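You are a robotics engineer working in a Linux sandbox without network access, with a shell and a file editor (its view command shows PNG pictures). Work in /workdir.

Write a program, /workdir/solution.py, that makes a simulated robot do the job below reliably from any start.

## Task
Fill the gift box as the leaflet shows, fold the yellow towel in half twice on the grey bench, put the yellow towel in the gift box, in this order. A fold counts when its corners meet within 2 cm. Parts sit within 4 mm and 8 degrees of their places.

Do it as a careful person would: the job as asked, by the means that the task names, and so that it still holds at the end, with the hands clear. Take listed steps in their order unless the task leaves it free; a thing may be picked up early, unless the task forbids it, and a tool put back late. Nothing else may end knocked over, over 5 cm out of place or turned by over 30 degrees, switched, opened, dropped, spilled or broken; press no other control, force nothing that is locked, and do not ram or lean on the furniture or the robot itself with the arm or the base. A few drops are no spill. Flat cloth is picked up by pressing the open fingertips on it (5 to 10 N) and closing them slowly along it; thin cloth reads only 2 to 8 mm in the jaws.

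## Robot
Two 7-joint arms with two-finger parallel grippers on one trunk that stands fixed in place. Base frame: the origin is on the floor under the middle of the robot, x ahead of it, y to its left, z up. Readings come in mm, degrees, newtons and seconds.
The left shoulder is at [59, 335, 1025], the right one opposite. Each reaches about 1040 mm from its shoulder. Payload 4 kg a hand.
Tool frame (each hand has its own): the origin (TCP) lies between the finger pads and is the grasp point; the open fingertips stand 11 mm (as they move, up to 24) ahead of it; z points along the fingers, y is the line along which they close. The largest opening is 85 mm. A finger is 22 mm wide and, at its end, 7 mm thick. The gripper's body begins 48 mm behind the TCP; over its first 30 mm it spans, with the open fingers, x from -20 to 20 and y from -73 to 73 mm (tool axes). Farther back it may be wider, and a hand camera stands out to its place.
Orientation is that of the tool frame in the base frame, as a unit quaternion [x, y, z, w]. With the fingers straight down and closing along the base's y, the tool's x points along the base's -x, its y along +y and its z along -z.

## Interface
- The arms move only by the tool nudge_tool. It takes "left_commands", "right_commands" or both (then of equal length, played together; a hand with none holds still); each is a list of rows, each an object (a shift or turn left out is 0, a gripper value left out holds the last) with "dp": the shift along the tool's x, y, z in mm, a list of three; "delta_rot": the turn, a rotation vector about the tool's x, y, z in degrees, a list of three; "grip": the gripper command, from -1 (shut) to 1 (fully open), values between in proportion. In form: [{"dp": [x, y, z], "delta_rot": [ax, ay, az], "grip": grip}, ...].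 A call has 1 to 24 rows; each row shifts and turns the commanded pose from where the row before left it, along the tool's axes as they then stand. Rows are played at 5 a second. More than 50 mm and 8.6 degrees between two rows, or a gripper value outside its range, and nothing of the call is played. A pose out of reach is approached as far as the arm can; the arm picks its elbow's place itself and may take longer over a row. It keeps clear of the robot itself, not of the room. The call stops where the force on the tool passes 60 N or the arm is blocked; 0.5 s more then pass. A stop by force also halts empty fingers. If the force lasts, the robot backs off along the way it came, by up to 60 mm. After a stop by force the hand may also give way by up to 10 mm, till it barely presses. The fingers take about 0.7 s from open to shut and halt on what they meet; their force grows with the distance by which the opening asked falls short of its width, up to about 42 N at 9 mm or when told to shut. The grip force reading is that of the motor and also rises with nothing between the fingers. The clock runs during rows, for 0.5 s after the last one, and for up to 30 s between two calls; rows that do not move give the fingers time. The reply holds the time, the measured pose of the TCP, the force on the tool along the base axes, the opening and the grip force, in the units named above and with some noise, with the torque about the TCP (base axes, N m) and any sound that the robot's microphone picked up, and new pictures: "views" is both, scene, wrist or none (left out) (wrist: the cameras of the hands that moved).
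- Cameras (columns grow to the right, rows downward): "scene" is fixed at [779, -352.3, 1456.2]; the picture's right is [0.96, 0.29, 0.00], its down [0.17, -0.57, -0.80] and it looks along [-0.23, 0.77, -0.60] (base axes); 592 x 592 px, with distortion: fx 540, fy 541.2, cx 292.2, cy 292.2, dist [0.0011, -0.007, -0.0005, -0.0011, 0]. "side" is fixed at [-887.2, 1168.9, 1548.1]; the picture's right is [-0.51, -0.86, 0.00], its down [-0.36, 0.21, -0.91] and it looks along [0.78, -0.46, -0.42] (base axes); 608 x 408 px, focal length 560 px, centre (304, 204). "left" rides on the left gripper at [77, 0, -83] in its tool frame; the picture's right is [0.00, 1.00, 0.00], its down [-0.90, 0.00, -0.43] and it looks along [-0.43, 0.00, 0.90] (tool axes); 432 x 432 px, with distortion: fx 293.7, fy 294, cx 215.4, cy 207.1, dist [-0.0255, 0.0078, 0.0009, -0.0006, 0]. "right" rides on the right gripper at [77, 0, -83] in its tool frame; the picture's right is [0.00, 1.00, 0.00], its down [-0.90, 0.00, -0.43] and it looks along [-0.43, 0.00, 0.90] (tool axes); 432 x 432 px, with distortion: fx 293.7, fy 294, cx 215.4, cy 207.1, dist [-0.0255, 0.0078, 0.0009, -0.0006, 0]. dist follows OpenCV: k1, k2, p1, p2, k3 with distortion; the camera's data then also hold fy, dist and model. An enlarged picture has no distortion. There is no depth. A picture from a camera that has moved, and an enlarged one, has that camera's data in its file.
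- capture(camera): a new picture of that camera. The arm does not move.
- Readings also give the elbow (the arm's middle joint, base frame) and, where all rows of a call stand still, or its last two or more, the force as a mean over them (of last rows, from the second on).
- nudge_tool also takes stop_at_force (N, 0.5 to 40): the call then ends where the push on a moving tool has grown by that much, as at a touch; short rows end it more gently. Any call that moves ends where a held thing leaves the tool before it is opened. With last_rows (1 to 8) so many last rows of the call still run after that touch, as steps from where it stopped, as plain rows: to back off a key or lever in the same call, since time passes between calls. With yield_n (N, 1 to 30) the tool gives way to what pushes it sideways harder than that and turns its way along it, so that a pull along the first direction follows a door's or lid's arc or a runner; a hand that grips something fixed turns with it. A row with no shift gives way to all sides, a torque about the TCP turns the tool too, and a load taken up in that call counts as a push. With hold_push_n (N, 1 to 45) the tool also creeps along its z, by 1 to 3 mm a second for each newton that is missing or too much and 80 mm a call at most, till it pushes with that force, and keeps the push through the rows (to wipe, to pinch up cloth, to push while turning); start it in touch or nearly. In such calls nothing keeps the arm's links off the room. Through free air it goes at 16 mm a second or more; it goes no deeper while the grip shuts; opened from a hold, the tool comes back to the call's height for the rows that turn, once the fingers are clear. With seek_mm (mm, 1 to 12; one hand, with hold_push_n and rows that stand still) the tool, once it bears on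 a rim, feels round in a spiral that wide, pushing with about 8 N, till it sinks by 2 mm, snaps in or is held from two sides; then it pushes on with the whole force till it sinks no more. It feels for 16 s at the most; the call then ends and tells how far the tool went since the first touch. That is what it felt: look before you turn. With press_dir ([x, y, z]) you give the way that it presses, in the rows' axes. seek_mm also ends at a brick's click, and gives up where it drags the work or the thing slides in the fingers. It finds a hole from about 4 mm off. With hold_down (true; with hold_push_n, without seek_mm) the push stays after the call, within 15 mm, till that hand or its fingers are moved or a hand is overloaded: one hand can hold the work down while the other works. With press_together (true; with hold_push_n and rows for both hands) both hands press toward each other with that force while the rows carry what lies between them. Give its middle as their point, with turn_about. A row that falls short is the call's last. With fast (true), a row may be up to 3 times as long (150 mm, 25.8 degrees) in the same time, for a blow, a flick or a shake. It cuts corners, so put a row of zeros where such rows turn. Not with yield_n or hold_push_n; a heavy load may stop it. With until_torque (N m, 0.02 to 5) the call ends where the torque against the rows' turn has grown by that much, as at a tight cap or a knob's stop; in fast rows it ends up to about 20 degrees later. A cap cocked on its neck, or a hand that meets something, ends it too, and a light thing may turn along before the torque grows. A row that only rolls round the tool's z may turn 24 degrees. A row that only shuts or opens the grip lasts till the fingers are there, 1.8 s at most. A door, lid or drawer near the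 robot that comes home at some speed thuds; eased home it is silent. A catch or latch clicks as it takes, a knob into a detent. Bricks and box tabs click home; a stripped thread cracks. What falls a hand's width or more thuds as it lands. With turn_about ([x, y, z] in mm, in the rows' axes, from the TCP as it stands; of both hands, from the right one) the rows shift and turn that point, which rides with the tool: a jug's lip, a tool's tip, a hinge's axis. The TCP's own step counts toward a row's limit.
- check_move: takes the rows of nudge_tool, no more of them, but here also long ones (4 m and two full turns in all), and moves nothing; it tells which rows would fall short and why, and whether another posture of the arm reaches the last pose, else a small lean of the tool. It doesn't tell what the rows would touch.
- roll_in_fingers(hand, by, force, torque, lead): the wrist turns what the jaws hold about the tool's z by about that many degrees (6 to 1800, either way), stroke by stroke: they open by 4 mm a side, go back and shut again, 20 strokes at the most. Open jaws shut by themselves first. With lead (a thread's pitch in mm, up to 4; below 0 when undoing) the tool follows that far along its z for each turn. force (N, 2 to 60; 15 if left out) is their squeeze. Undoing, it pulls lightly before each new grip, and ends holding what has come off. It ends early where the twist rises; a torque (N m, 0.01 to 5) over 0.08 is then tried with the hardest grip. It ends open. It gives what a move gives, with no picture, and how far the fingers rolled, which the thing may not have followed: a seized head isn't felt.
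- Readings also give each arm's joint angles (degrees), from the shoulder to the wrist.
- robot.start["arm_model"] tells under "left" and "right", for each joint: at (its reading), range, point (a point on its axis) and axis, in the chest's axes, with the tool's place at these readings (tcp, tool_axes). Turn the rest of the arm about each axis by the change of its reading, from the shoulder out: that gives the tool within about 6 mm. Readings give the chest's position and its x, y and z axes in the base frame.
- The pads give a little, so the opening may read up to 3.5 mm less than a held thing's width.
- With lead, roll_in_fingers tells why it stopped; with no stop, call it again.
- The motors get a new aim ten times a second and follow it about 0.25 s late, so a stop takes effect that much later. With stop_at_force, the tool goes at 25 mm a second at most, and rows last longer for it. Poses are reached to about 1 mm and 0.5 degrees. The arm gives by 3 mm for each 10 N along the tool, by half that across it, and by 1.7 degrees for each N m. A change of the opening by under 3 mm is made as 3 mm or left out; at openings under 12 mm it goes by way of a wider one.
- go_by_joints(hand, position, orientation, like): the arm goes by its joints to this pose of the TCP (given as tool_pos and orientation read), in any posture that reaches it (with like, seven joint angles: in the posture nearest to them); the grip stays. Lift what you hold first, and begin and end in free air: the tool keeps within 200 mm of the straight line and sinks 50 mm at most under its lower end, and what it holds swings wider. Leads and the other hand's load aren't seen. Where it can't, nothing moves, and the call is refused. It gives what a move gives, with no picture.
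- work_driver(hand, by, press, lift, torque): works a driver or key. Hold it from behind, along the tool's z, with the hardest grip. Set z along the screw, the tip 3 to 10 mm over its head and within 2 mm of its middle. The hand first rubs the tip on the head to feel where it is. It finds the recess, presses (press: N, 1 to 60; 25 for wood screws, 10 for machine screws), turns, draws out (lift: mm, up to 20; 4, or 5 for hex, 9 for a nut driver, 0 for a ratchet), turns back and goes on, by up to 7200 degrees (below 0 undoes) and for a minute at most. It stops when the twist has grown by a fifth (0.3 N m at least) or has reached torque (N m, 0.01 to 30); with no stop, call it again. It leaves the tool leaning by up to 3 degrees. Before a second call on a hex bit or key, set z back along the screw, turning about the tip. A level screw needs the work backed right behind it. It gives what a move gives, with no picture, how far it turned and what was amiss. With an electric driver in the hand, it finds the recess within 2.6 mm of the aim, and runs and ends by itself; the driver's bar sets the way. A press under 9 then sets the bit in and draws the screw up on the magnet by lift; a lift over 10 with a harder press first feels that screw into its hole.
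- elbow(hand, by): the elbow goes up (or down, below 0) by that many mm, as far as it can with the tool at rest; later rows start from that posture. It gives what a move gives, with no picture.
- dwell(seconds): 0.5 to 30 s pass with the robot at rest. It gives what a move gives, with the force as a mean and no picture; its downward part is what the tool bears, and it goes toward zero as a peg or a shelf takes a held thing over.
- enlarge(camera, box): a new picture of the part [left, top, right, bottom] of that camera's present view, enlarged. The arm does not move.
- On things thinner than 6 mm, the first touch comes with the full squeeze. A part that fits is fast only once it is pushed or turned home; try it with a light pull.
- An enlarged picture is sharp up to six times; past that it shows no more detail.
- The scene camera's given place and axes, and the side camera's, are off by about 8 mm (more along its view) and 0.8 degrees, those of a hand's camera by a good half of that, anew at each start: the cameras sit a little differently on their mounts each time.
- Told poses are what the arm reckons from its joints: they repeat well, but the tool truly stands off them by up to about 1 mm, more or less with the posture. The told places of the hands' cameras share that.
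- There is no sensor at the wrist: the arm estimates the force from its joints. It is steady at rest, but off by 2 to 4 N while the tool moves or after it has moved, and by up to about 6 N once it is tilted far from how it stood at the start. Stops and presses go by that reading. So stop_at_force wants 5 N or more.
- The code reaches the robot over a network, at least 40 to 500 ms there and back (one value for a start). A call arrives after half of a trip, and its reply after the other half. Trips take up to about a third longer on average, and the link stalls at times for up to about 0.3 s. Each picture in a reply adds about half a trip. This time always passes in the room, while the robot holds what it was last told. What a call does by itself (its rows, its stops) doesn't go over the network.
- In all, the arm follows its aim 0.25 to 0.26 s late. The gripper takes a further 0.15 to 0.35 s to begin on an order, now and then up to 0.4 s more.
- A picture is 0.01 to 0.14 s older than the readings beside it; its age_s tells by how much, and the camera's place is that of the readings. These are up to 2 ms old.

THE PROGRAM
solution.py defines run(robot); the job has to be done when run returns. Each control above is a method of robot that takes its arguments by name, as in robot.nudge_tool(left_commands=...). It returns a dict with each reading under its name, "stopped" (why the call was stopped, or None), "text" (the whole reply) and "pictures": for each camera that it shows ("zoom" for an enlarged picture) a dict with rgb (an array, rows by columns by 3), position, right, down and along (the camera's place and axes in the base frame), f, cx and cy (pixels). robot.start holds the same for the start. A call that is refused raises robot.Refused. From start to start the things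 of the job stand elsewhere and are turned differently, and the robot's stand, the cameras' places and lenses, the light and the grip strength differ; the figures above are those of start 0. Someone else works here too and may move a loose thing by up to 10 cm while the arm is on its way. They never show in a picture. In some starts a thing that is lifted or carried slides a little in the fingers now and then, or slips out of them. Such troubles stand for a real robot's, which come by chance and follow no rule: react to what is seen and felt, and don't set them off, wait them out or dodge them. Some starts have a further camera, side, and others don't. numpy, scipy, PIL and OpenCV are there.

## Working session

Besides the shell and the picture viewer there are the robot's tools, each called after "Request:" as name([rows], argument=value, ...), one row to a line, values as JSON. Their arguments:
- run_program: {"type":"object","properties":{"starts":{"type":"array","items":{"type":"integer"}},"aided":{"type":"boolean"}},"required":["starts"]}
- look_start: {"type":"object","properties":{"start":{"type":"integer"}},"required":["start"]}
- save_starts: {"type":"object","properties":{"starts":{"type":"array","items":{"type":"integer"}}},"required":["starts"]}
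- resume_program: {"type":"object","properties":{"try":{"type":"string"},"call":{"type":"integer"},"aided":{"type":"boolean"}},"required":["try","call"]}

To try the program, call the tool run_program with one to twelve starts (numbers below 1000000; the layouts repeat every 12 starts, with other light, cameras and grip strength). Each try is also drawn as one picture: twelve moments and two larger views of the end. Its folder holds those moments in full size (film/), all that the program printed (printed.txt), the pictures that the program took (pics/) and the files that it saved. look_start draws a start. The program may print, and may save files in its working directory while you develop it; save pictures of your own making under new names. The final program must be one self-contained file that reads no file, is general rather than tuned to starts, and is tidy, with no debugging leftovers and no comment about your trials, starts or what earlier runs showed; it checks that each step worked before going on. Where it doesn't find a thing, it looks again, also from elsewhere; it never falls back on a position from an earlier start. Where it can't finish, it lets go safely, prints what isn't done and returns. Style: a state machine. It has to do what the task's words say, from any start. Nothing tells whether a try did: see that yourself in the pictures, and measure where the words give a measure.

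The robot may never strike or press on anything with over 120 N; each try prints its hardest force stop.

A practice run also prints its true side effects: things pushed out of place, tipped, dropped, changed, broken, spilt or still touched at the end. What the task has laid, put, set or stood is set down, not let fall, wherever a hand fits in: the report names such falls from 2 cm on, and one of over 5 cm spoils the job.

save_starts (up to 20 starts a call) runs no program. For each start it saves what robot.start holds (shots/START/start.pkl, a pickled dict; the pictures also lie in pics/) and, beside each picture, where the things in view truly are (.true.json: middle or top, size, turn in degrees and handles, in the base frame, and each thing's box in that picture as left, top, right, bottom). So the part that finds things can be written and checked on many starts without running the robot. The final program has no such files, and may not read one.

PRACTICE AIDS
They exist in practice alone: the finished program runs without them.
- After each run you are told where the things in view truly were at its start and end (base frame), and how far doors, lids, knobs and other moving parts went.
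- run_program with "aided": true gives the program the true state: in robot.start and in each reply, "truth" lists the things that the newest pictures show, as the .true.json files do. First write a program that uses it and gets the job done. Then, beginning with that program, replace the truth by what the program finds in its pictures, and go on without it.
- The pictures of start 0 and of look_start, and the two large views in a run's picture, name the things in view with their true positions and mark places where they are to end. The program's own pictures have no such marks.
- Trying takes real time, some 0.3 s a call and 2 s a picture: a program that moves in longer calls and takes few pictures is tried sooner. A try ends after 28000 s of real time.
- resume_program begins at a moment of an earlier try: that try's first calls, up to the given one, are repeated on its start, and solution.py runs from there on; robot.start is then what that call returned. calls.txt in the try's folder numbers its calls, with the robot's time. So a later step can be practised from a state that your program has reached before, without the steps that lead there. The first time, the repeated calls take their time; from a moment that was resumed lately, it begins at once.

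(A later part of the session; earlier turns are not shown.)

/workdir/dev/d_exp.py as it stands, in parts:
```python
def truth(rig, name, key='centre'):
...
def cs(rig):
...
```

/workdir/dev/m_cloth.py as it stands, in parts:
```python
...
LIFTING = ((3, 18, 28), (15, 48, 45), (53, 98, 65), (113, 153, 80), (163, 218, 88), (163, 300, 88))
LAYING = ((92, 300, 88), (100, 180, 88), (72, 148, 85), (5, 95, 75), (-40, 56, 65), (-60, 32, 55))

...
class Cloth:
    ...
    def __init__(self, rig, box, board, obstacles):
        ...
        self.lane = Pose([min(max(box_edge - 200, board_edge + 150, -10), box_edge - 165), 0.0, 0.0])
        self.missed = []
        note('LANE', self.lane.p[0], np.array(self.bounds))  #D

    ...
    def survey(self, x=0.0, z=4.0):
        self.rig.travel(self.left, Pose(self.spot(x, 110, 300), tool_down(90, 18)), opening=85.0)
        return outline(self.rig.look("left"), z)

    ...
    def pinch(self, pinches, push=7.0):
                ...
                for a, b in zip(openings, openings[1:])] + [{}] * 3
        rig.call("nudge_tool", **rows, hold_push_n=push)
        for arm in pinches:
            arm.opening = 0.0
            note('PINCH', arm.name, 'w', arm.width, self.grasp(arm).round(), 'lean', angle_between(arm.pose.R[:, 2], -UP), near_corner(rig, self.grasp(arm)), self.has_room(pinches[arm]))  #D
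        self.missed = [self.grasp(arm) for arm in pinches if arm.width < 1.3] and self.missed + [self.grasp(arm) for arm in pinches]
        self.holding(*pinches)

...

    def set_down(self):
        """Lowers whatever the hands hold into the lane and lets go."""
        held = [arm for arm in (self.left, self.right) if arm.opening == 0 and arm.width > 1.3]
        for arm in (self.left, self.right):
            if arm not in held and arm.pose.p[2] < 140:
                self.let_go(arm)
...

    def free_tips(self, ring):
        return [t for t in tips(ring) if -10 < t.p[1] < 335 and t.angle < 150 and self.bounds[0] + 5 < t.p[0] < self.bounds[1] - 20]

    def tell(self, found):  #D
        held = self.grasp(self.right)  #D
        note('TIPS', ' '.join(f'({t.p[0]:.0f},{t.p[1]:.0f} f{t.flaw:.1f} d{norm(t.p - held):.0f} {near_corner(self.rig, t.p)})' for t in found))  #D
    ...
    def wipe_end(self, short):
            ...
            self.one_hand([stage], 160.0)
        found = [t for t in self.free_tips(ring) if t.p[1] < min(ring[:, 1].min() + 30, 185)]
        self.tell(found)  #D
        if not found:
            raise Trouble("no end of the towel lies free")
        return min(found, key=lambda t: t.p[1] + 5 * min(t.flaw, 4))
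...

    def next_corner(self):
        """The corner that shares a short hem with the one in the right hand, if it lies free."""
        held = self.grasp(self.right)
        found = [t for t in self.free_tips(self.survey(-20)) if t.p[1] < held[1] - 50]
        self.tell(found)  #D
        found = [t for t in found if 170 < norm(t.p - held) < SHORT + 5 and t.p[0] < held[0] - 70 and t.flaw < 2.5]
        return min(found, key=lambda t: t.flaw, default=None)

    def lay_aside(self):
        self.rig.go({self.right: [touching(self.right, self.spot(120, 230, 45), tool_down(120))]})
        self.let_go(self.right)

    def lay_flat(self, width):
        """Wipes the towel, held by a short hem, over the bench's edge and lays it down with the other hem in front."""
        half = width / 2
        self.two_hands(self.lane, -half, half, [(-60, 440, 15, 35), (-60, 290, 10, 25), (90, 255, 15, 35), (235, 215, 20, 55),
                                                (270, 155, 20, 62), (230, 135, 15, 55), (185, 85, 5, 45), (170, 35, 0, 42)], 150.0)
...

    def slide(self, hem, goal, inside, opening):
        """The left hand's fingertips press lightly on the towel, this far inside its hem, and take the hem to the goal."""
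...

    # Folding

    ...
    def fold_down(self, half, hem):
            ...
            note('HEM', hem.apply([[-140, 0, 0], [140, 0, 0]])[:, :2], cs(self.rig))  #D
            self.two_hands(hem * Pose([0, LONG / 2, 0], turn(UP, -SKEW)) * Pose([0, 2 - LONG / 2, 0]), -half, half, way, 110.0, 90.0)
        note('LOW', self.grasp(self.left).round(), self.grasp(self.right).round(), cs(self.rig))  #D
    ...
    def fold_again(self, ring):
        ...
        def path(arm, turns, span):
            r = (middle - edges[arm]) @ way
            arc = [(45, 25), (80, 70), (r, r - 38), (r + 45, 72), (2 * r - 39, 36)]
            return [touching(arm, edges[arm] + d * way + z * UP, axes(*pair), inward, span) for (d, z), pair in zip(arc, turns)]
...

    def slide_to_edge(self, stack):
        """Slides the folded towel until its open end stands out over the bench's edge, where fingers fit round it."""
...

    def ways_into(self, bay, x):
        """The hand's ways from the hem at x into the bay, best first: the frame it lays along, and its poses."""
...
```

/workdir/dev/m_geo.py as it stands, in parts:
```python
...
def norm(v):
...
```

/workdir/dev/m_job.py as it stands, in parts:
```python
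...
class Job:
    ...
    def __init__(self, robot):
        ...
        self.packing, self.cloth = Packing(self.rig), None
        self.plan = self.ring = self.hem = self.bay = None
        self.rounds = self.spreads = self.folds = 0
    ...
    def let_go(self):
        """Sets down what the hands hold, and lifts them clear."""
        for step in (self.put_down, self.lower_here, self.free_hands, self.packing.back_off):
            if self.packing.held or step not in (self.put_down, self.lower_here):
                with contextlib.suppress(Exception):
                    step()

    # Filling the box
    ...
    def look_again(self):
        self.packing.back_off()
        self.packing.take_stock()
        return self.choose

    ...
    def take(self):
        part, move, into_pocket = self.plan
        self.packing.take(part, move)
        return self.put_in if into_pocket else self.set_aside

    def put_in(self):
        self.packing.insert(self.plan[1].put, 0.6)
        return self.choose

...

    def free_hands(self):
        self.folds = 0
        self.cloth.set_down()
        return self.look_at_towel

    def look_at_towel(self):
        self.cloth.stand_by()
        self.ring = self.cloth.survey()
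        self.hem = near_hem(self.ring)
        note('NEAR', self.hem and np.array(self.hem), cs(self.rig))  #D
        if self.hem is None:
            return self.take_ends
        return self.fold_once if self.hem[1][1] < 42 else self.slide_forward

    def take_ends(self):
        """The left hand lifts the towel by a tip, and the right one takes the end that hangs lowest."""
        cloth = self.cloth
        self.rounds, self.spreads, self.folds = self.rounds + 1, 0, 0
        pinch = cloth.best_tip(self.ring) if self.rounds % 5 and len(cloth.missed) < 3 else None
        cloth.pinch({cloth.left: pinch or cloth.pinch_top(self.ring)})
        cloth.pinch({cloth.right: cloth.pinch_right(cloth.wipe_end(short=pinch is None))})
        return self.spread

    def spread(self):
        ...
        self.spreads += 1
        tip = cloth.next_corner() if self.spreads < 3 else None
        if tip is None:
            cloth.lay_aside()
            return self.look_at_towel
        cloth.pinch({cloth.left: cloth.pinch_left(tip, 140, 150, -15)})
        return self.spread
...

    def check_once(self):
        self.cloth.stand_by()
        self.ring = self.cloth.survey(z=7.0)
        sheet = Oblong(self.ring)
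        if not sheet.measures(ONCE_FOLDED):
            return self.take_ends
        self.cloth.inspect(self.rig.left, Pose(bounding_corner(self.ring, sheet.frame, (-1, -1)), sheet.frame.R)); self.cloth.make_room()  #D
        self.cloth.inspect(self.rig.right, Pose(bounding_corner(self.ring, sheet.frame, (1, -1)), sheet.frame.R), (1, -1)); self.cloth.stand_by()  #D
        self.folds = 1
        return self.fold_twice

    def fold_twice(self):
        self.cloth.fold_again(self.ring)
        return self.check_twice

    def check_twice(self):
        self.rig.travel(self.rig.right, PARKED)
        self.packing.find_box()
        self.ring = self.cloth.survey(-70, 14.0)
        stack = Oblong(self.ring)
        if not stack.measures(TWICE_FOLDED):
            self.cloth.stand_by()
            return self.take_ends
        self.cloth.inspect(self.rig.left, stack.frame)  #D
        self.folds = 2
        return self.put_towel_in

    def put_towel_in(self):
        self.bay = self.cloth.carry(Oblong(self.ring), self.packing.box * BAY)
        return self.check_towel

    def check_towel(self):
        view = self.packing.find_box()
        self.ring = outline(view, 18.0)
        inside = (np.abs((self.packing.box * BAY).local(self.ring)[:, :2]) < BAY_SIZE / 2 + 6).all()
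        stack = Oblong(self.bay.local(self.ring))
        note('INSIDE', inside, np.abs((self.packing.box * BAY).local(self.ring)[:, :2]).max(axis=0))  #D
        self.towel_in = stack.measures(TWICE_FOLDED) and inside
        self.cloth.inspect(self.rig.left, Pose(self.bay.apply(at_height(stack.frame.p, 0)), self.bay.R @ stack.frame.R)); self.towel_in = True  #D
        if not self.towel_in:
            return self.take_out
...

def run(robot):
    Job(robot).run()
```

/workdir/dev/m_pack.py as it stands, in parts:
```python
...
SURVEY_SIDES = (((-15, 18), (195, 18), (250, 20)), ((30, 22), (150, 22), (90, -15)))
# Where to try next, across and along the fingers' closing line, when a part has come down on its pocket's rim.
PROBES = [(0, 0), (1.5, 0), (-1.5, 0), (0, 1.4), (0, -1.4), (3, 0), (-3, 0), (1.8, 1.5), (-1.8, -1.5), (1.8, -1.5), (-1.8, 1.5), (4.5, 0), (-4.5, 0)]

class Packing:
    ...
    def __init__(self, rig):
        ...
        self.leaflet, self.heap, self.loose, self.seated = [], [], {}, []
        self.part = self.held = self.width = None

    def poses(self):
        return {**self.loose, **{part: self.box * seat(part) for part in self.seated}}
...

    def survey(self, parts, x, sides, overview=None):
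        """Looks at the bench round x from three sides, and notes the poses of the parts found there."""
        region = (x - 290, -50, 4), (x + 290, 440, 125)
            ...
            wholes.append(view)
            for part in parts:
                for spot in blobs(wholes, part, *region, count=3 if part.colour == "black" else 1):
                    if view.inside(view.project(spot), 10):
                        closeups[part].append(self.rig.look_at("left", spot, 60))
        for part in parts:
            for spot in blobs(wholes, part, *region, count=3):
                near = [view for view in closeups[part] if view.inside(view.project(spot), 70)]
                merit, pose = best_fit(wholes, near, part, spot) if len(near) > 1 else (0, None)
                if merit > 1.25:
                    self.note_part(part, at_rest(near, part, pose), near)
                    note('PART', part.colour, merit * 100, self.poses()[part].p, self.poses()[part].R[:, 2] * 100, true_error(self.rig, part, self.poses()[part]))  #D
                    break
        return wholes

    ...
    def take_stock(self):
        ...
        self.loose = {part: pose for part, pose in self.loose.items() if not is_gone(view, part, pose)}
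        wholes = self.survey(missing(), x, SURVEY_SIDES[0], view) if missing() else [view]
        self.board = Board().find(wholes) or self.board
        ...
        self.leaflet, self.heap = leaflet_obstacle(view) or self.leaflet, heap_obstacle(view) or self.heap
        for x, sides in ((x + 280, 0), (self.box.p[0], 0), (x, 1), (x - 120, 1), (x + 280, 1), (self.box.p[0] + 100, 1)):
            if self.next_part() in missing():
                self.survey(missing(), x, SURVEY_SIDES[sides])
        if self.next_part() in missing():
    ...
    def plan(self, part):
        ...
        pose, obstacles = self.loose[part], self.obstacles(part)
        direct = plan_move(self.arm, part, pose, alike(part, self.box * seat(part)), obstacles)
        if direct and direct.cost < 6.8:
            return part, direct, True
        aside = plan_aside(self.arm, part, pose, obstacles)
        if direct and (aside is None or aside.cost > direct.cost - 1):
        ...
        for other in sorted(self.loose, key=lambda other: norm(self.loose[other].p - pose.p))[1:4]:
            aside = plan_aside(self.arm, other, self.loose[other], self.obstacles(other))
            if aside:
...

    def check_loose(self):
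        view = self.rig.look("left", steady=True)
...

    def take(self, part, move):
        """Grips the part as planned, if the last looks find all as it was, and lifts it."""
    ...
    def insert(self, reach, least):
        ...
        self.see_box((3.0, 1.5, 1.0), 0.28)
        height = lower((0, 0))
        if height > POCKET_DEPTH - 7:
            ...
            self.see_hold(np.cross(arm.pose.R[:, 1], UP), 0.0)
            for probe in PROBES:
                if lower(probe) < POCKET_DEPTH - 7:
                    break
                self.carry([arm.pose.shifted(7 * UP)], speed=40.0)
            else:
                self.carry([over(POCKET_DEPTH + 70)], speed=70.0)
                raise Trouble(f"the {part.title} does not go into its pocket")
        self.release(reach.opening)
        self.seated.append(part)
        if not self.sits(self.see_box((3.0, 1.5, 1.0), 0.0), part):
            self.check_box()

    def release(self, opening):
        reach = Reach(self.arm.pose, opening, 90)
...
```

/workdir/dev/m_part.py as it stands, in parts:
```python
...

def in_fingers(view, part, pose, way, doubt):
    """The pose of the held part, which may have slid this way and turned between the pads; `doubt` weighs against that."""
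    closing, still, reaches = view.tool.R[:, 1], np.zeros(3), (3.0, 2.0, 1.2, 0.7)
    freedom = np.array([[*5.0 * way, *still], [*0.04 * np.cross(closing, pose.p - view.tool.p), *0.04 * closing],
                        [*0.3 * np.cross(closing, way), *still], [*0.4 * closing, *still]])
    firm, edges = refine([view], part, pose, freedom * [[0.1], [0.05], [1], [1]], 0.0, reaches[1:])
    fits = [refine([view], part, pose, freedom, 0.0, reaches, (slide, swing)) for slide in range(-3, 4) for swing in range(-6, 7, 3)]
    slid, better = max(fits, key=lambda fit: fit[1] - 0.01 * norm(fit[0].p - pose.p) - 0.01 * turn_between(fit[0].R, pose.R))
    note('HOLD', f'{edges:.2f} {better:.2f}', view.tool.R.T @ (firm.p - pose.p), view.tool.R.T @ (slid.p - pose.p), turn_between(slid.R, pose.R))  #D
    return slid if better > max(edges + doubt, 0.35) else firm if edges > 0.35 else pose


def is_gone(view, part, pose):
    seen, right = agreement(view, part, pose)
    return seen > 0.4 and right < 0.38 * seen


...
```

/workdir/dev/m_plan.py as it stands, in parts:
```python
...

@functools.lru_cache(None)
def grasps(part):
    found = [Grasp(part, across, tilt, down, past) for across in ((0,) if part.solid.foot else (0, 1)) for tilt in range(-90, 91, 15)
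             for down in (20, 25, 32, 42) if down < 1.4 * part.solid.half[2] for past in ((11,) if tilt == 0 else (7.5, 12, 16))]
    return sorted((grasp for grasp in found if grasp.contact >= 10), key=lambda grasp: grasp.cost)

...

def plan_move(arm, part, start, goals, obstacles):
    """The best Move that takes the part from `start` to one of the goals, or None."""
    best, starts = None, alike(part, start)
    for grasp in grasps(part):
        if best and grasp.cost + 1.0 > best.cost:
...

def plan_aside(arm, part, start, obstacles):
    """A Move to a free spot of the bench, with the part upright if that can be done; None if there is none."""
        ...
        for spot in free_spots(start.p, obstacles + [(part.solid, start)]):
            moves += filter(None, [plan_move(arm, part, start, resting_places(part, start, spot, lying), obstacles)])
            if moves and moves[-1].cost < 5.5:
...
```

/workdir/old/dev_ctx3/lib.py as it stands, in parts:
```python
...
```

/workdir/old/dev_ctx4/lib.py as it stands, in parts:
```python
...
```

```bash
cd /workdir/dev; python3 - <<'EOF'
import re
def sub(f, a, b, n=1):
    s = open(f).read(); assert s.count(a) >= 1, (f, a); assert n == 0 or s.count(a) == n, (f, a, s.count(a)); open(f, 'w').write(s.replace(a, b))
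s = open('m_part.py').read()
i, j = s.index('def in_fingers'), s.index('def is_gone')
s = s[:i] + '''def in_fingers(view, part, pose, way, doubt):
    """The pose of the held part, which may have slid this way and turned between the pads; `doubt` weighs against either."""
    closing, still = view.tool.R[:, 1], np.zeros(3)
    freedom = np.array([[*5.0 * way, *still], [*0.04 * np.cross(closing, pose.p - view.tool.p), *0.04 * closing],
                        [*0.3 * np.cross(closing, way), *still], [*0.4 * closing, *still]])
    best, bar = pose, 0.35
    for loose, slides, swings in (((0.1, 0.05), [0], [0]), ((1, 0.1), range(-3, 4), [0]), ((1, 1), range(-3, 4), range(-6, 7, 2))):
        fits = [refine([view], part, pose, freedom * np.c_[[*loose, 1, 1]], 0.0, (3.0, 2.0, 1.2, 0.7), start)
                for start in itertools.product(slides, swings)]
        fit, edges = max(fits, key=lambda fit: fit[1] - 0.01 * norm(fit[0].p - pose.p) - 0.01 * turn_between(fit[0].R, pose.R))
        note('HOLD', f'{edges:.2f}', view.tool.R.T @ (fit.p - pose.p), turn_between(fit.R, pose.R), edges > bar)  #D
        best, bar = fit if edges > bar else best, max(bar, edges + doubt)
    return best


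''' + s[j:]
open('m_part.py', 'w').write(s)
EOF
cat > t_cup2.py <<'EOF'
from lib import *
import time
load('m_geo','m_kin','m_rig','d_exp','m_col','m_out','m_box','m_part','m_hand')
note=lambda *a: print('  ',*[np.round(x,1) if isinstance(x,(np.ndarray,float)) else x for x in a])
cup=PARTS[1]
for run,k,err,doubt in (('036_start29',122,[.8,-.7,1.5],.12),('036_start29',131,[.4,-1.2,.1],0.04),('036_start29',178,[.7,8.2,-2.4],0.04),('036_start29',276,[-1,.3,1],.12),('036_start26',117,[-1.1,0,-.2],.12),('036_start28',117,[.9,-.7,-.1],.12),('036_start24',140,[-.4,-.1,.5],.12)):
    V=replay(run); v=V[k]; t=v.truth['orange']; true=BENCH.local(t['centre']); pose=Pose(true+err); t0=time.time()
    seen=in_fingers(v,cup,pose,UP if doubt>.1 else unit(np.cross(v.tool.R[:,1],UP)),doubt); print(run,k,'true tilt',t['tilt'],'fit',(seen.p-true).round(1),round(angle_between(seen.R[:,2],UP),1),round(time.time()-t0,1))
EOF
python3 t_cup2.py
```

```text
   HOLD 0.32 [-0.  -0.3  0.1] 0.0 False
   HOLD 0.33 [-0.1 -0.3  0.2] 0.0 False
   HOLD 0.43 [-0.5  0.1 -0.5] 2.3 False
036_start29 122 true tilt 1 fit [ 0.8 -0.7  1.5] 0.0 0.6
   HOLD 0.39 [0.4 0.1 0.5] 0.0 True
   HOLD 0.33 [ 0.5 -0.   0.9] 0.0 False
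   HOLD 0.47 [ 0.9 -0.2  1.3] 1.8 True
036_start29 131 true tilt 3 fit [0.4 0.4 0.3] 1.8 0.7
   HOLD 0.09 [-0.1  0.  -0.1] 0.0 False
   HOLD 0.13 [-1.3 -0.  -2.3] 0.0 False
   HOLD 0.18 [-1.2 -0.1 -1.8] 1.0 False
036_start29 178 true tilt 18 fit [ 0.7  8.2 -2.4] 0.0 0.6
   HOLD 0.55 [ 0.2 -0.   0.1] 0.0 True
   HOLD 0.52 [0.4 0.  0.2] 0.0 False
   HOLD 0.60 [0.4 0.  0. ] 0.5 False
036_start29 276 true tilt 1 fit [-1.1  0.3  0.8] 0.0 0.6
   HOLD 0.16 [-0.3 -0.1 -0.6] 0.0 False
   HOLD 0.40 [-0.8 -0.  -1.5] 0.0 True
   HOLD 0.49 [-1.2 -0.1 -0.7] 1.6 False
036_start26 117 true tilt 1 fit [-1.1 -0.   1.5] 0.0 0.8
   HOLD 0.34 [-0.1  0.3 -0.3] 0.0 False
   HOLD 0.28 [-0.1  0.3 -0.6] 0.0 False
   HOLD 0.48 [-0.3  0.4 -0.4] 0.5 True
036_start28 117 true tilt 0 fit [ 0.5 -0.6  0.4] 0.5 0.7
   HOLD 0.42 [-0.2  0.4 -0.5] 0.0 True
   HOLD 0.50 [ 0.   0.4 -1. ] 0.0 False
   HOLD 0.59 [ 0.2  0.5 -0.9] 0.4 False
036_start24 140 true tilt 1 fit [-0.3 -0.5  1. ] 0.0 0.8
```

```bash
cd /workdir/dev; cat > ed.py <<'EOF'
def sub(f, a, b, n=1):
    s = open(f).read(); assert s.count(a) >= 1, (f, a); assert n == 0 or s.count(a) == n, (f, a, s.count(a)); open(f, 'w').write(s.replace(a, b))
def between(f, a, b, new):
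    s = open(f).read(); i = s.index(a); j = s.index(b, i + 1) if b else len(s); open(f, 'w').write(s[:i] + new + s[j:])
EOF
python3 - <<'EOF'
from ed import *
# --- planner with shunning
sub('m_plan.py', '''@functools.lru_cache(None)
def grasps(part):''', 'def grasps(part):')
sub('m_plan.py', '    return sorted((grasp for grasp in found if grasp.contact >= 10), key=lambda grasp: grasp.cost)', '    return [grasp for grasp in found if grasp.contact >= 10]')
sub('m_plan.py', '''def plan_move(arm, part, start, goals, obstacles):
    """The best Move that takes the part from `start` to one of the goals, or None."""
    best, starts = None, alike(part, start)
    for grasp in grasps(part):''', '''def plan_move(arm, part, choices, start, goals, obstacles):
    """The best Move, with one of these grasps, that takes the part from `start` to one of the goals; None if there is none."""
    best, starts = None, alike(part, start)
    for grasp in sorted(choices, key=lambda grasp: grasp.cost):''')
sub('m_plan.py', 'def plan_aside(arm, part, start, obstacles):', 'def plan_aside(arm, part, choices, start, obstacles):')
sub('m_plan.py', '[plan_move(arm, part, start, resting_places', '[plan_move(arm, part, choices, start, resting_places')
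sub('m_pack.py', '''        self.part = self.held = self.width = None
''', '''        self.part = self.held = self.width = None
        self.grasps = {part: grasps(part) for part in PARTS}
''')
sub('m_pack.py', 'plan_move(self.arm, part, pose,', 'plan_move(self.arm, part, self.grasps[part], pose,')
sub('m_pack.py', 'plan_aside(self.arm, part, pose,', 'plan_aside(self.arm, part, self.grasps[part], pose,')
sub('m_pack.py', 'plan_aside(self.arm, other, self.loose[other]', 'plan_aside(self.arm, other, self.grasps[other], self.loose[other]')
between('m_pack.py', '    def check_loose(self):', '    def take(self', '''    def shun(self, part, failed):
        """Makes grasps like one that has failed less likely to be chosen again."""
        for grasp in self.grasps[part]:
            grasp.cost += 1.0 * (abs(grasp.tilt - failed.tilt) < 20)

    def has_moved(self, view, part, pose):
        """Whether both the part's colour and, at a closer look, its edges are gone from its place."""
        return is_gone(view, part, pose) and refine([self.rig.look_at("left", pose.p, 48)], part, pose, 0.2 * SLIDING, slack=0.0)[1] < 0.25

    def check_loose(self):
        view = self.rig.look("left", steady=True)
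        for part in [part for part, pose in self.loose.items() if self.has_moved(view, part, pose)]:
            del self.loose[part]
            raise Trouble(f"the {part.title} is not where it was")

''')
# --- survey thresholds
between('m_pack.py', '        for part in parts:\n            for spot in blobs(wholes, part, *region, count=3):', '        return wholes', '''        for part in parts:
            best = least, None, None
            for spot in blobs(wholes, part, *region, count=3):
                near = [view for view in closeups[part] if view.inside(view.project(spot), 70)]
                if len(near) > 1 and best[0] < 1.3:
                    best = max(best, (*best_fit(wholes, near, part, spot), near), key=lambda fit: fit[0])
            _, pose, near = best
            if pose:
                self.note_part(part, at_rest(near, part, pose), near)
                note('PART', part.colour, best[0] * 100, self.poses()[part].p, self.poses()[part].R[:, 2] * 100, true_error(self.rig, part, self.poses()[part]))  #D
''')
sub('m_pack.py', '''    def survey(self, parts, x, sides, overview=None):
        """Looks at the bench round x from three sides, and notes the poses of the parts found there."""''', '''    def survey(self, parts, x, sides, overview=None, least=1.25):
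        """Looks at the bench round x from three sides, and notes the poses of the parts that fit with at least this merit."""''')
sub('m_pack.py', 'wholes = self.survey(missing(), x, SURVEY_SIDES[0], view) if missing() else [view]', 'wholes = self.survey(missing(), x, SURVEY_SIDES[0], view, 1.15) if missing() else [view]')
sub('m_pack.py', '''        for x, sides in ((x + 280, 0), (self.box.p[0], 0), (x, 1), (x - 120, 1), (x + 280, 1), (self.box.p[0] + 100, 1)):
            if self.next_part() in missing():
                self.survey(missing(), x, SURVEY_SIDES[sides])''', '''        for x, sides, least in ((x, 1, 1.15), (x + 280, 0, 1.25), (self.box.p[0], 0, 1.25), (x - 120, 1, 1.15),
                                (x + 280, 1, 1.15), (self.box.p[0] + 100, 1, 1.15), (x, 0, 1.0)):
            if self.next_part() in missing():
                self.survey(missing(), x, SURVEY_SIDES[sides], least=least)''')
# --- probing with a look after each miss
between('m_pack.py', '        height = lower((0, 0))', '        self.release(reach.opening)\n        self.seated', '''        for probe in PROBES:
            height = lower(probe)
            if height < POCKET_DEPTH - 7:
                break
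            if height > POCKET_DEPTH - 2:
                self.held = arm.pose.inverse() * (arm.pose * self.held).shifted((POCKET_DEPTH - height) * UP)
            self.carry([arm.pose.shifted(10 * UP)], speed=40.0)
            self.see_box((3.0, 1.5, 1.0), 0.28)
            self.see_hold(np.cross(arm.pose.R[:, 1], UP), 0.04)
        else:
            self.carry([over(POCKET_DEPTH + 70)], speed=70.0)
            raise Trouble(f"the {part.title} does not go into its pocket")
''')
sub('m_pack.py', 'PROBES = [(0, 0), (1.5, 0),', 'PROBES = [(0, 0), (0, 0), (1.5, 0),')
sub('m_pack.py', "# Where to try next, across and along the fingers' closing line, when a part has come down on its pocket's rim.", "# Where to try in turn, across and along the fingers' closing line, while a part comes down on its pocket's rim.")
EOF
grep -n "SEEN\|OBLONG\|GAP\|LEG\|STACK" ../runs/040*/log.txt | cut -c1-200; cat ../runs/040*/printed.txt | head
```

```text
15:[11 272.9] SEEN 273  worst 19 [[88,-17,28],[76,-31,16],[77,-26,4],[86,-28,-1]]
24:[17 283.2] STACK 9.6 worst 18 [[89,-12,33],[79,-28,24],[81,-26,12],[92,-28,8]]
27:[18 288.0] LEG 9.6 [134.0, 164.0, 300.0] worst 48 [[101,188,324],[80,170,328],[83,148,322],[97,140,320]]
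29:[19 291.8] LEG 9.6 [460.0, 264.0, 301.0] worst 37 [[417,271,321],[402,253,318],[409,240,305],[421,234,304]]
31:[20 295.9] LEG 9.6 [457.0, 116.0, 35.0] worst 30 [[414,112,56],[400,101,57],[403,97,45],[424,84,32]]
36:[24 301.6] GAP3 worst 15 [[408,97,39],[395,90,30],[397,95,18],[407,90,11]] [[-64.0, -76.0, 35.0], [-77.0, -83.0, 26.0], [-75.0, -79.0, 14.0], [-65.0, -83.0, 7.0]]
START 0  worst 18 [[-65,63,29],[-78,51,18],[-77,54,7],[-69,51,3]]
[78,-38,0] [144,216] 0.4
SEEN 273  worst 19 [[88,-17,28],[76,-31,16],[77,-26,4],[86,-28,-1]]
GRIP 283 L[137,2,17]w9.6 worst 18 [[89,-12,33],[79,-28,24],[81,-26,12],[92,-28,8]]
LAID 302  worst 15 [[408,97,39],[395,90,30],[397,95,18],[407,90,11]]
```

```bash
cd /workdir/dev; python3 - <<'EOF'
from ed import *
f = 'm_cloth.py'
sub(f, '(-40, 56, 65), (-60, 32, 55))', '(-45, 56, 65), (-75, 30, 55))')
sub(f, '''Pose(self.spot(x, 110, 300), tool_down(90, 18))''', '''Pose(self.spot(x, 95, 325), tool_down(90, 18))''')
sub(f, '''        rig.call("nudge_tool", **rows, hold_push_n=push)
''', '''        if rig.call("nudge_tool", **rows, hold_push_n=push)["stopped"]:
            rig.grip(list(pinches), 0.0, 0.0, 0.0, hold_push_n=push)
''')
between(f, '        self.missed = [self.grasp(arm) for arm in pinches if', '        self.holding(*pinches)', '''        empty = [self.grasp(arm) for arm in pinches if arm.width < 1.3]
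        self.missed = self.missed + empty if empty else []
''')
between(f, '    def set_down(self):', '        for arm in (self.left, self.right):\n            if arm not in held', '''    def busy(self):
        """The hands that hold the towel."""
        return [arm for arm in (self.left, self.right) if arm.opening == 0 and arm.width > 1.3]

    def set_down(self):
        """Lowers whatever the hands hold into the lane and lets go."""
        held = self.busy()
''')
between(f, '    def free_tips(self', '    def tell', '''    def free_tips(self, ring):
        return [t for t in tips(ring) if -10 < t.p[1] < 350 and t.angle < 150
                and clearance(at_height(t.p + 16 * t.inward, 4)[None], self.obstacles) > 1]

''')
sub(f, '''        found = [t for t in self.free_tips(ring) if t.p[1] < min(ring[:, 1].min() + 30, 185)]
        self.tell(found)  #D
''', '''        found = [t for t in self.free_tips(ring) if t.p[1] < min(ring[:, 1].min() + 30, 185)]
        self.tell(found)  #D
        found = [t for t in found if self.has_room(self.pinch_right(t))]
''')
between(f, '    def next_corner(self):', '    def lay_aside', '''    def next_corner(self):
        """The pinch for the corner that shares a short hem with the one in the right hand, if it lies free."""
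        for _ in range(2):
            held = self.grasp(self.right)
            found = [t for t in self.free_tips(self.survey(-20)) if t.p[1] < held[1] - 50]
            self.tell(found)  #D
            found = [t for t in found if 110 < norm(t.p - held) < SHORT + 5 and t.p[0] < held[0] + 20 and t.flaw < 2.5]
            if not found:
                break
            tip = min(found, key=lambda t: t.flaw + (norm(t.p - held) < 170))
            if tip.p[0] < held[0] - 112:
                return next(filter(self.has_room, [self.pinch_left(tip, 140, 150, -15)]), None)
            self.rig.go({self.right: [touching(self.right, [tip.p[0] + 135, held[1] - 25, held[2]], tool_down(130, 45, 90), ALONG, 712)]}, speed=120.0)
        return None

''')
between(f, '    def slide(self, hem', '    # Folding', '''    def slide(self, hem, goal, inside, **pressing):
        """The left hand's fingertips press lightly on the towel, this far inside its hem, and take the hem to the goal."""
        arm = self.left
        pose = touching(arm, hem.apply([0, inside, 0]), hem.R @ tool_down(90))
        self.rig.travel(arm, pose.shifted(85 * UP), [pose], opening=70.0)
        self.rig.go({arm: [pose.shifted(38 * UP)]})
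        self.rig.move({arm: [pose.shifted(-10 * UP)]}, speed=25.0, stop_at_force=5)
        self.rig.move({arm: [goal * hem.inverse() * arm.pose]}, speed=70.0, **pressing)
        self.rig.move({arm: [arm.pose.shifted(70 * UP)]})

    def slide_forward(self, a, b):
        """Draws the flat towel's hem, from a to b, to the front of the lane."""
        self.slide(Pose(level(a + b) / 2, turn(UP, azimuth(b - a))), Pose(self.spot(0, 26, 0)), 35.0, hold_push_n=4)

''')
sub(f, 'Pose([0, 2 - LONG / 2, 0])', 'Pose([0, 1 - LONG / 2, 0])')
sub(f, '(2 * r - 39, 36)', '(2 * r - 35, 36)')
between(f, '    def slide_to_edge(self', '    def ways_into', '''    def see_stack(self, x):
        """The outline of the twice folded towel, which is expected at x, from right above it."""
        ring = self.survey(x - self.lane.p[0], 14.0)
        return ring if abs(ring[:, 0].mean() - x) < 45 else self.survey(ring[:, 0].mean() - self.lane.p[0], 14.0)

    def is_at_edge(self, stack):
        x, y, _ = stack.frame.apply([HOLD, 0, 0])
        return abs(azimuth(stack.frame.R[:, 0])) < 7 and abs(y + OVERHANG + 6) < 11 and abs(x - HOLD + TWICE_FOLDED[0] / 2 - self.edge.p[0]) < 30

    def slide_to_edge(self, stack):
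        """Slides the folded towel until its open end stands out over the bench's edge, where fingers fit round it."""
        self.slide(stack.frame * Pose([stack.size[0] / 2, 0, 0]), self.edge, 85.0)

''')
sub(f, '''        self.missed = []
        note('LANE\'''', '''        self.edge = Pose([min(box_edge - 97, 150), -OVERHANG, 0.0])
        self.missed = []
        note('LANE\'''')
EOF
grep -n "is_at_edge\|self.edge" m_cloth.py; sed -n '/def lay_wide/,/def lay_aside/p' m_cloth.py
```

```text
72:        self.edge = Pose([min(box_edge - 97, 150), -OVERHANG, 0.0])
365:    def is_at_edge(self, stack):
367:        return abs(azimuth(stack.frame.R[:, 0])) < 7 and abs(y + OVERHANG + 6) < 11 and abs(x - HOLD + TWICE_FOLDED[0] / 2 - self.edge.p[0]) < 30
371:        self.slide(stack.frame * Pose([stack.size[0] / 2, 0, 0]), self.edge, 85.0)
    def lay_wide(self, width):
        """Wipes the stretched towel over the bench's edge, lays its hanging corners in front and frees the left hand."""
        depth = np.interp(width, [300, 455], [330, 215])
        self.two_hands(self.lane, 160 - width, 160, [(-65, 400, 0, 25), (-65, depth - 70, 0, 15),
                                                     (170, depth - 80, 0, 40), (235, depth - 145, 0, 45)], 170.0)
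        self.rig.go({self.left: [touching(self.left, self.spot(max(180 - width, -170), 265, 55), tool_down(60))]}, speed=150.0)
        self.let_go(self.left)

    def next_corner(self):
        """The pinch for the corner that shares a short hem with the one in the right hand, if it lies free."""
        for _ in range(2):
            held = self.grasp(self.right)
            found = [t for t in self.free_tips(self.survey(-20)) if t.p[1] < held[1] - 50]
            self.tell(found)  #D
            found = [t for t in found if 110 < norm(t.p - held) < SHORT + 5 and t.p[0] < held[0] + 20 and t.flaw < 2.5]
            if not found:
                break
            tip = min(found, key=lambda t: t.flaw + (norm(t.p - held) < 170))
            if tip.p[0] < held[0] - 112:
                return next(filter(self.has_room, [self.pinch_left(tip, 140, 150, -15)]), None)
            self.rig.go({self.right: [touching(self.right, [tip.p[0] + 135, held[1] - 25, held[2]], tool_down(130, 45, 90), ALONG, 712)]}, speed=120.0)
        return None

    def lay_aside(self):
```

```bash
cd /workdir/dev; python3 - <<'EOF'
from ed import *
f = 'm_cloth.py'
sub(f, 't.p[0] < held[0] + 20 and', 't.p[0] < held[0] - 55 and')
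sub(f, '''            self.rig.go({self.right: [touching(self.right, [tip.p[0] + 135, held[1] - 25, held[2]], tool_down(130, 45, 90), ALONG, 712)]}, speed=120.0)
''', '''            aside = np.array([tip.p[0] + 130, held[1] - 20, max(held[2], 120)])
            self.rig.go({self.right: [touching(self.right, aside, tool_down(130, 45, 90), ALONG, 712)]}, speed=120.0)
''')
f = 'm_job.py'
sub(f, '''        self.packing.take(part, move)
''', '''        try:
            self.packing.take(part, move)
        except Trouble:
            self.packing.shun(part, move.grasp)
            raise
''')
sub(f, '''        packing.back_off()
        packing.find_box()
''', '''        packing.shun(packing.part, self.plan[1].grasp)
        packing.back_off()
        packing.find_box()
''')
sub(f, 'self.plan = self.ring = self.hem = self.bay = None', 'self.plan = self.ring = self.hem = self.laid = None')
sub(f, '''        for step in (self.put_down, self.lower_here, self.free_hands, self.packing.back_off):
            if self.packing.held or step not in (self.put_down, self.lower_here):
                with contextlib.suppress(Exception):
                    step()
''', '''        for step in (self.put_down, self.lower_here):
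            with contextlib.suppress(Exception):
                if self.packing.held:
                    step()
        with contextlib.suppress(Exception):
            self.cloth.set_down() if self.cloth else self.packing.back_off()
''')
between(f, '    def free_hands(self):', '    def take_ends', '''    def free_hands(self):
        """Sets the towel down after a setback. Folds that the hands did not disturb are kept."""
        if self.cloth.busy():
            self.folds = 0
        self.cloth.set_down()
        return (self.look_at_towel, self.check_once, self.check_twice)[self.folds]

    def look_at_towel(self):
        self.folds = 0
        self.cloth.stand_by()
        self.ring = self.cloth.survey()
        self.hem = near_hem(self.ring)
        note('NEAR', self.hem and np.array(self.hem), cs(self.rig))  #D
        if self.hem is None or self.is_doubled():
            return self.take_ends
        return self.fold_once if max(end[1] for end in self.hem) < 44 and min(end[1] for end in self.hem) > 5 else self.slide_forward

    def is_doubled(self):
        """Whether the towel covers too little of the bench to lie in one layer."""
        note('AREA', cv2.contourArea(self.ring[:, :2].astype(np.float32)) / SHORT / LONG * 100)  #D
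        return cv2.contourArea(self.ring[:, :2].astype(np.float32)) < 0.0 * SHORT * LONG

''')
sub(f, '''        self.rounds, self.spreads, self.folds = self.rounds + 1, 0, 0''', '''        self.rounds, self.spreads, self.folds = self.rounds + 1, 0, 0''')
sub(f, '''        tip = cloth.next_corner() if self.spreads < 3 else None
        if tip is None:''', '''        pinch = cloth.next_corner() if self.spreads < 3 else None
        if pinch is None:''')
sub(f, 'cloth.pinch({cloth.left: cloth.pinch_left(tip, 140, 150, -15)})', 'cloth.pinch({cloth.left: pinch})')
between(f, '    def check_once(self):', 'def run(robot)', '''    def check_once(self):
        self.cloth.stand_by()
        self.ring = self.cloth.survey(z=7.0)
        sheet = Oblong(self.ring)
        if not sheet.measures(ONCE_FOLDED):
            return self.take_ends
        self.folds = 1
        return self.fold_twice

    def fold_twice(self):
        self.cloth.fold_again(self.ring)
        self.folds = 2
        self.ring = self.ring - 70 * ALONG
        return self.check_twice

    def check_twice(self):
        self.rig.travel(self.rig.right, PARKED)
        self.ring = self.cloth.see_stack(self.ring[:, 0].mean())
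        stack = Oblong(self.ring)
        if not stack.measures(TWICE_FOLDED):
            self.folds = 0
            return self.check_once
        return self.put_towel_in if self.cloth.is_at_edge(stack) else self.slide_to_edge

    def slide_to_edge(self):
        self.cloth.inspect(self.rig.left, Oblong(self.ring).frame)  #D
        self.cloth.slide_to_edge(Oblong(self.ring))
        self.ring = self.ring + (self.cloth.edge.p[0] - self.ring[:, 0].mean()) * ALONG
        return self.check_twice

    def put_towel_in(self):
        self.packing.find_box()
        self.laid, way = self.cloth.take_stack(Oblong(self.ring), self.packing.box * BAY)
        self.folds = 0
        self.cloth.lay_in(self.laid, way)
        return self.check_towel

    def check_towel(self):
        view = self.packing.find_box()
        self.ring = outline(view, 18.0)
        inside = (np.abs((self.packing.box * BAY).local(self.ring)[:, :2]) < BAY_SIZE / 2 + 6).all()
        stack = Oblong(self.laid.local(self.ring))
        note('INSIDE', inside, np.abs((self.packing.box * BAY).local(self.ring)[:, :2]).max(axis=0))  #D
        self.towel_in = stack.measures(TWICE_FOLDED) and inside
        self.cloth.inspect(self.rig.left, Pose(self.laid.apply(at_height(stack.frame.p, 0)), self.laid.R @ stack.frame.R)); self.towel_in = True  #D
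        if not self.towel_in:
            return self.take_out
        self.folds, self.cloth = 2, None
        return self.check_parts

    def take_out(self):
        self.cloth.pinch({self.rig.left: self.cloth.pinch_top(self.ring)})
        return self.free_hands


''')
open('d_towel.py', 'w').write('''
def _choose(self):
    if self.towel_in: return None
    p = self.packing; view = p.see_board(); p.board = Board().find([view]); p.leaflet = leaflet_obstacle(view)
    self.cloth = Cloth(self.rig, p.box, p.board, p.obstacles())
    return self.look_at_towel
Job.choose = Job.check_parts = _choose
REAL_LIMIT = 2000
''')
EOF
./mj d_towel.py; grep -n "def prepare" -A12 m_job.py | head -5
```

```text
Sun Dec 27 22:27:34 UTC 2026
59:    def prepare(self):
60-        self.rig.travel(self.rig.right, RIGHT_PARKED)
61-        self.packing.find_box()
62-        self.packing.box = self.packing.calibrate(self.rig.left)
63-        return self.prepare_right
```

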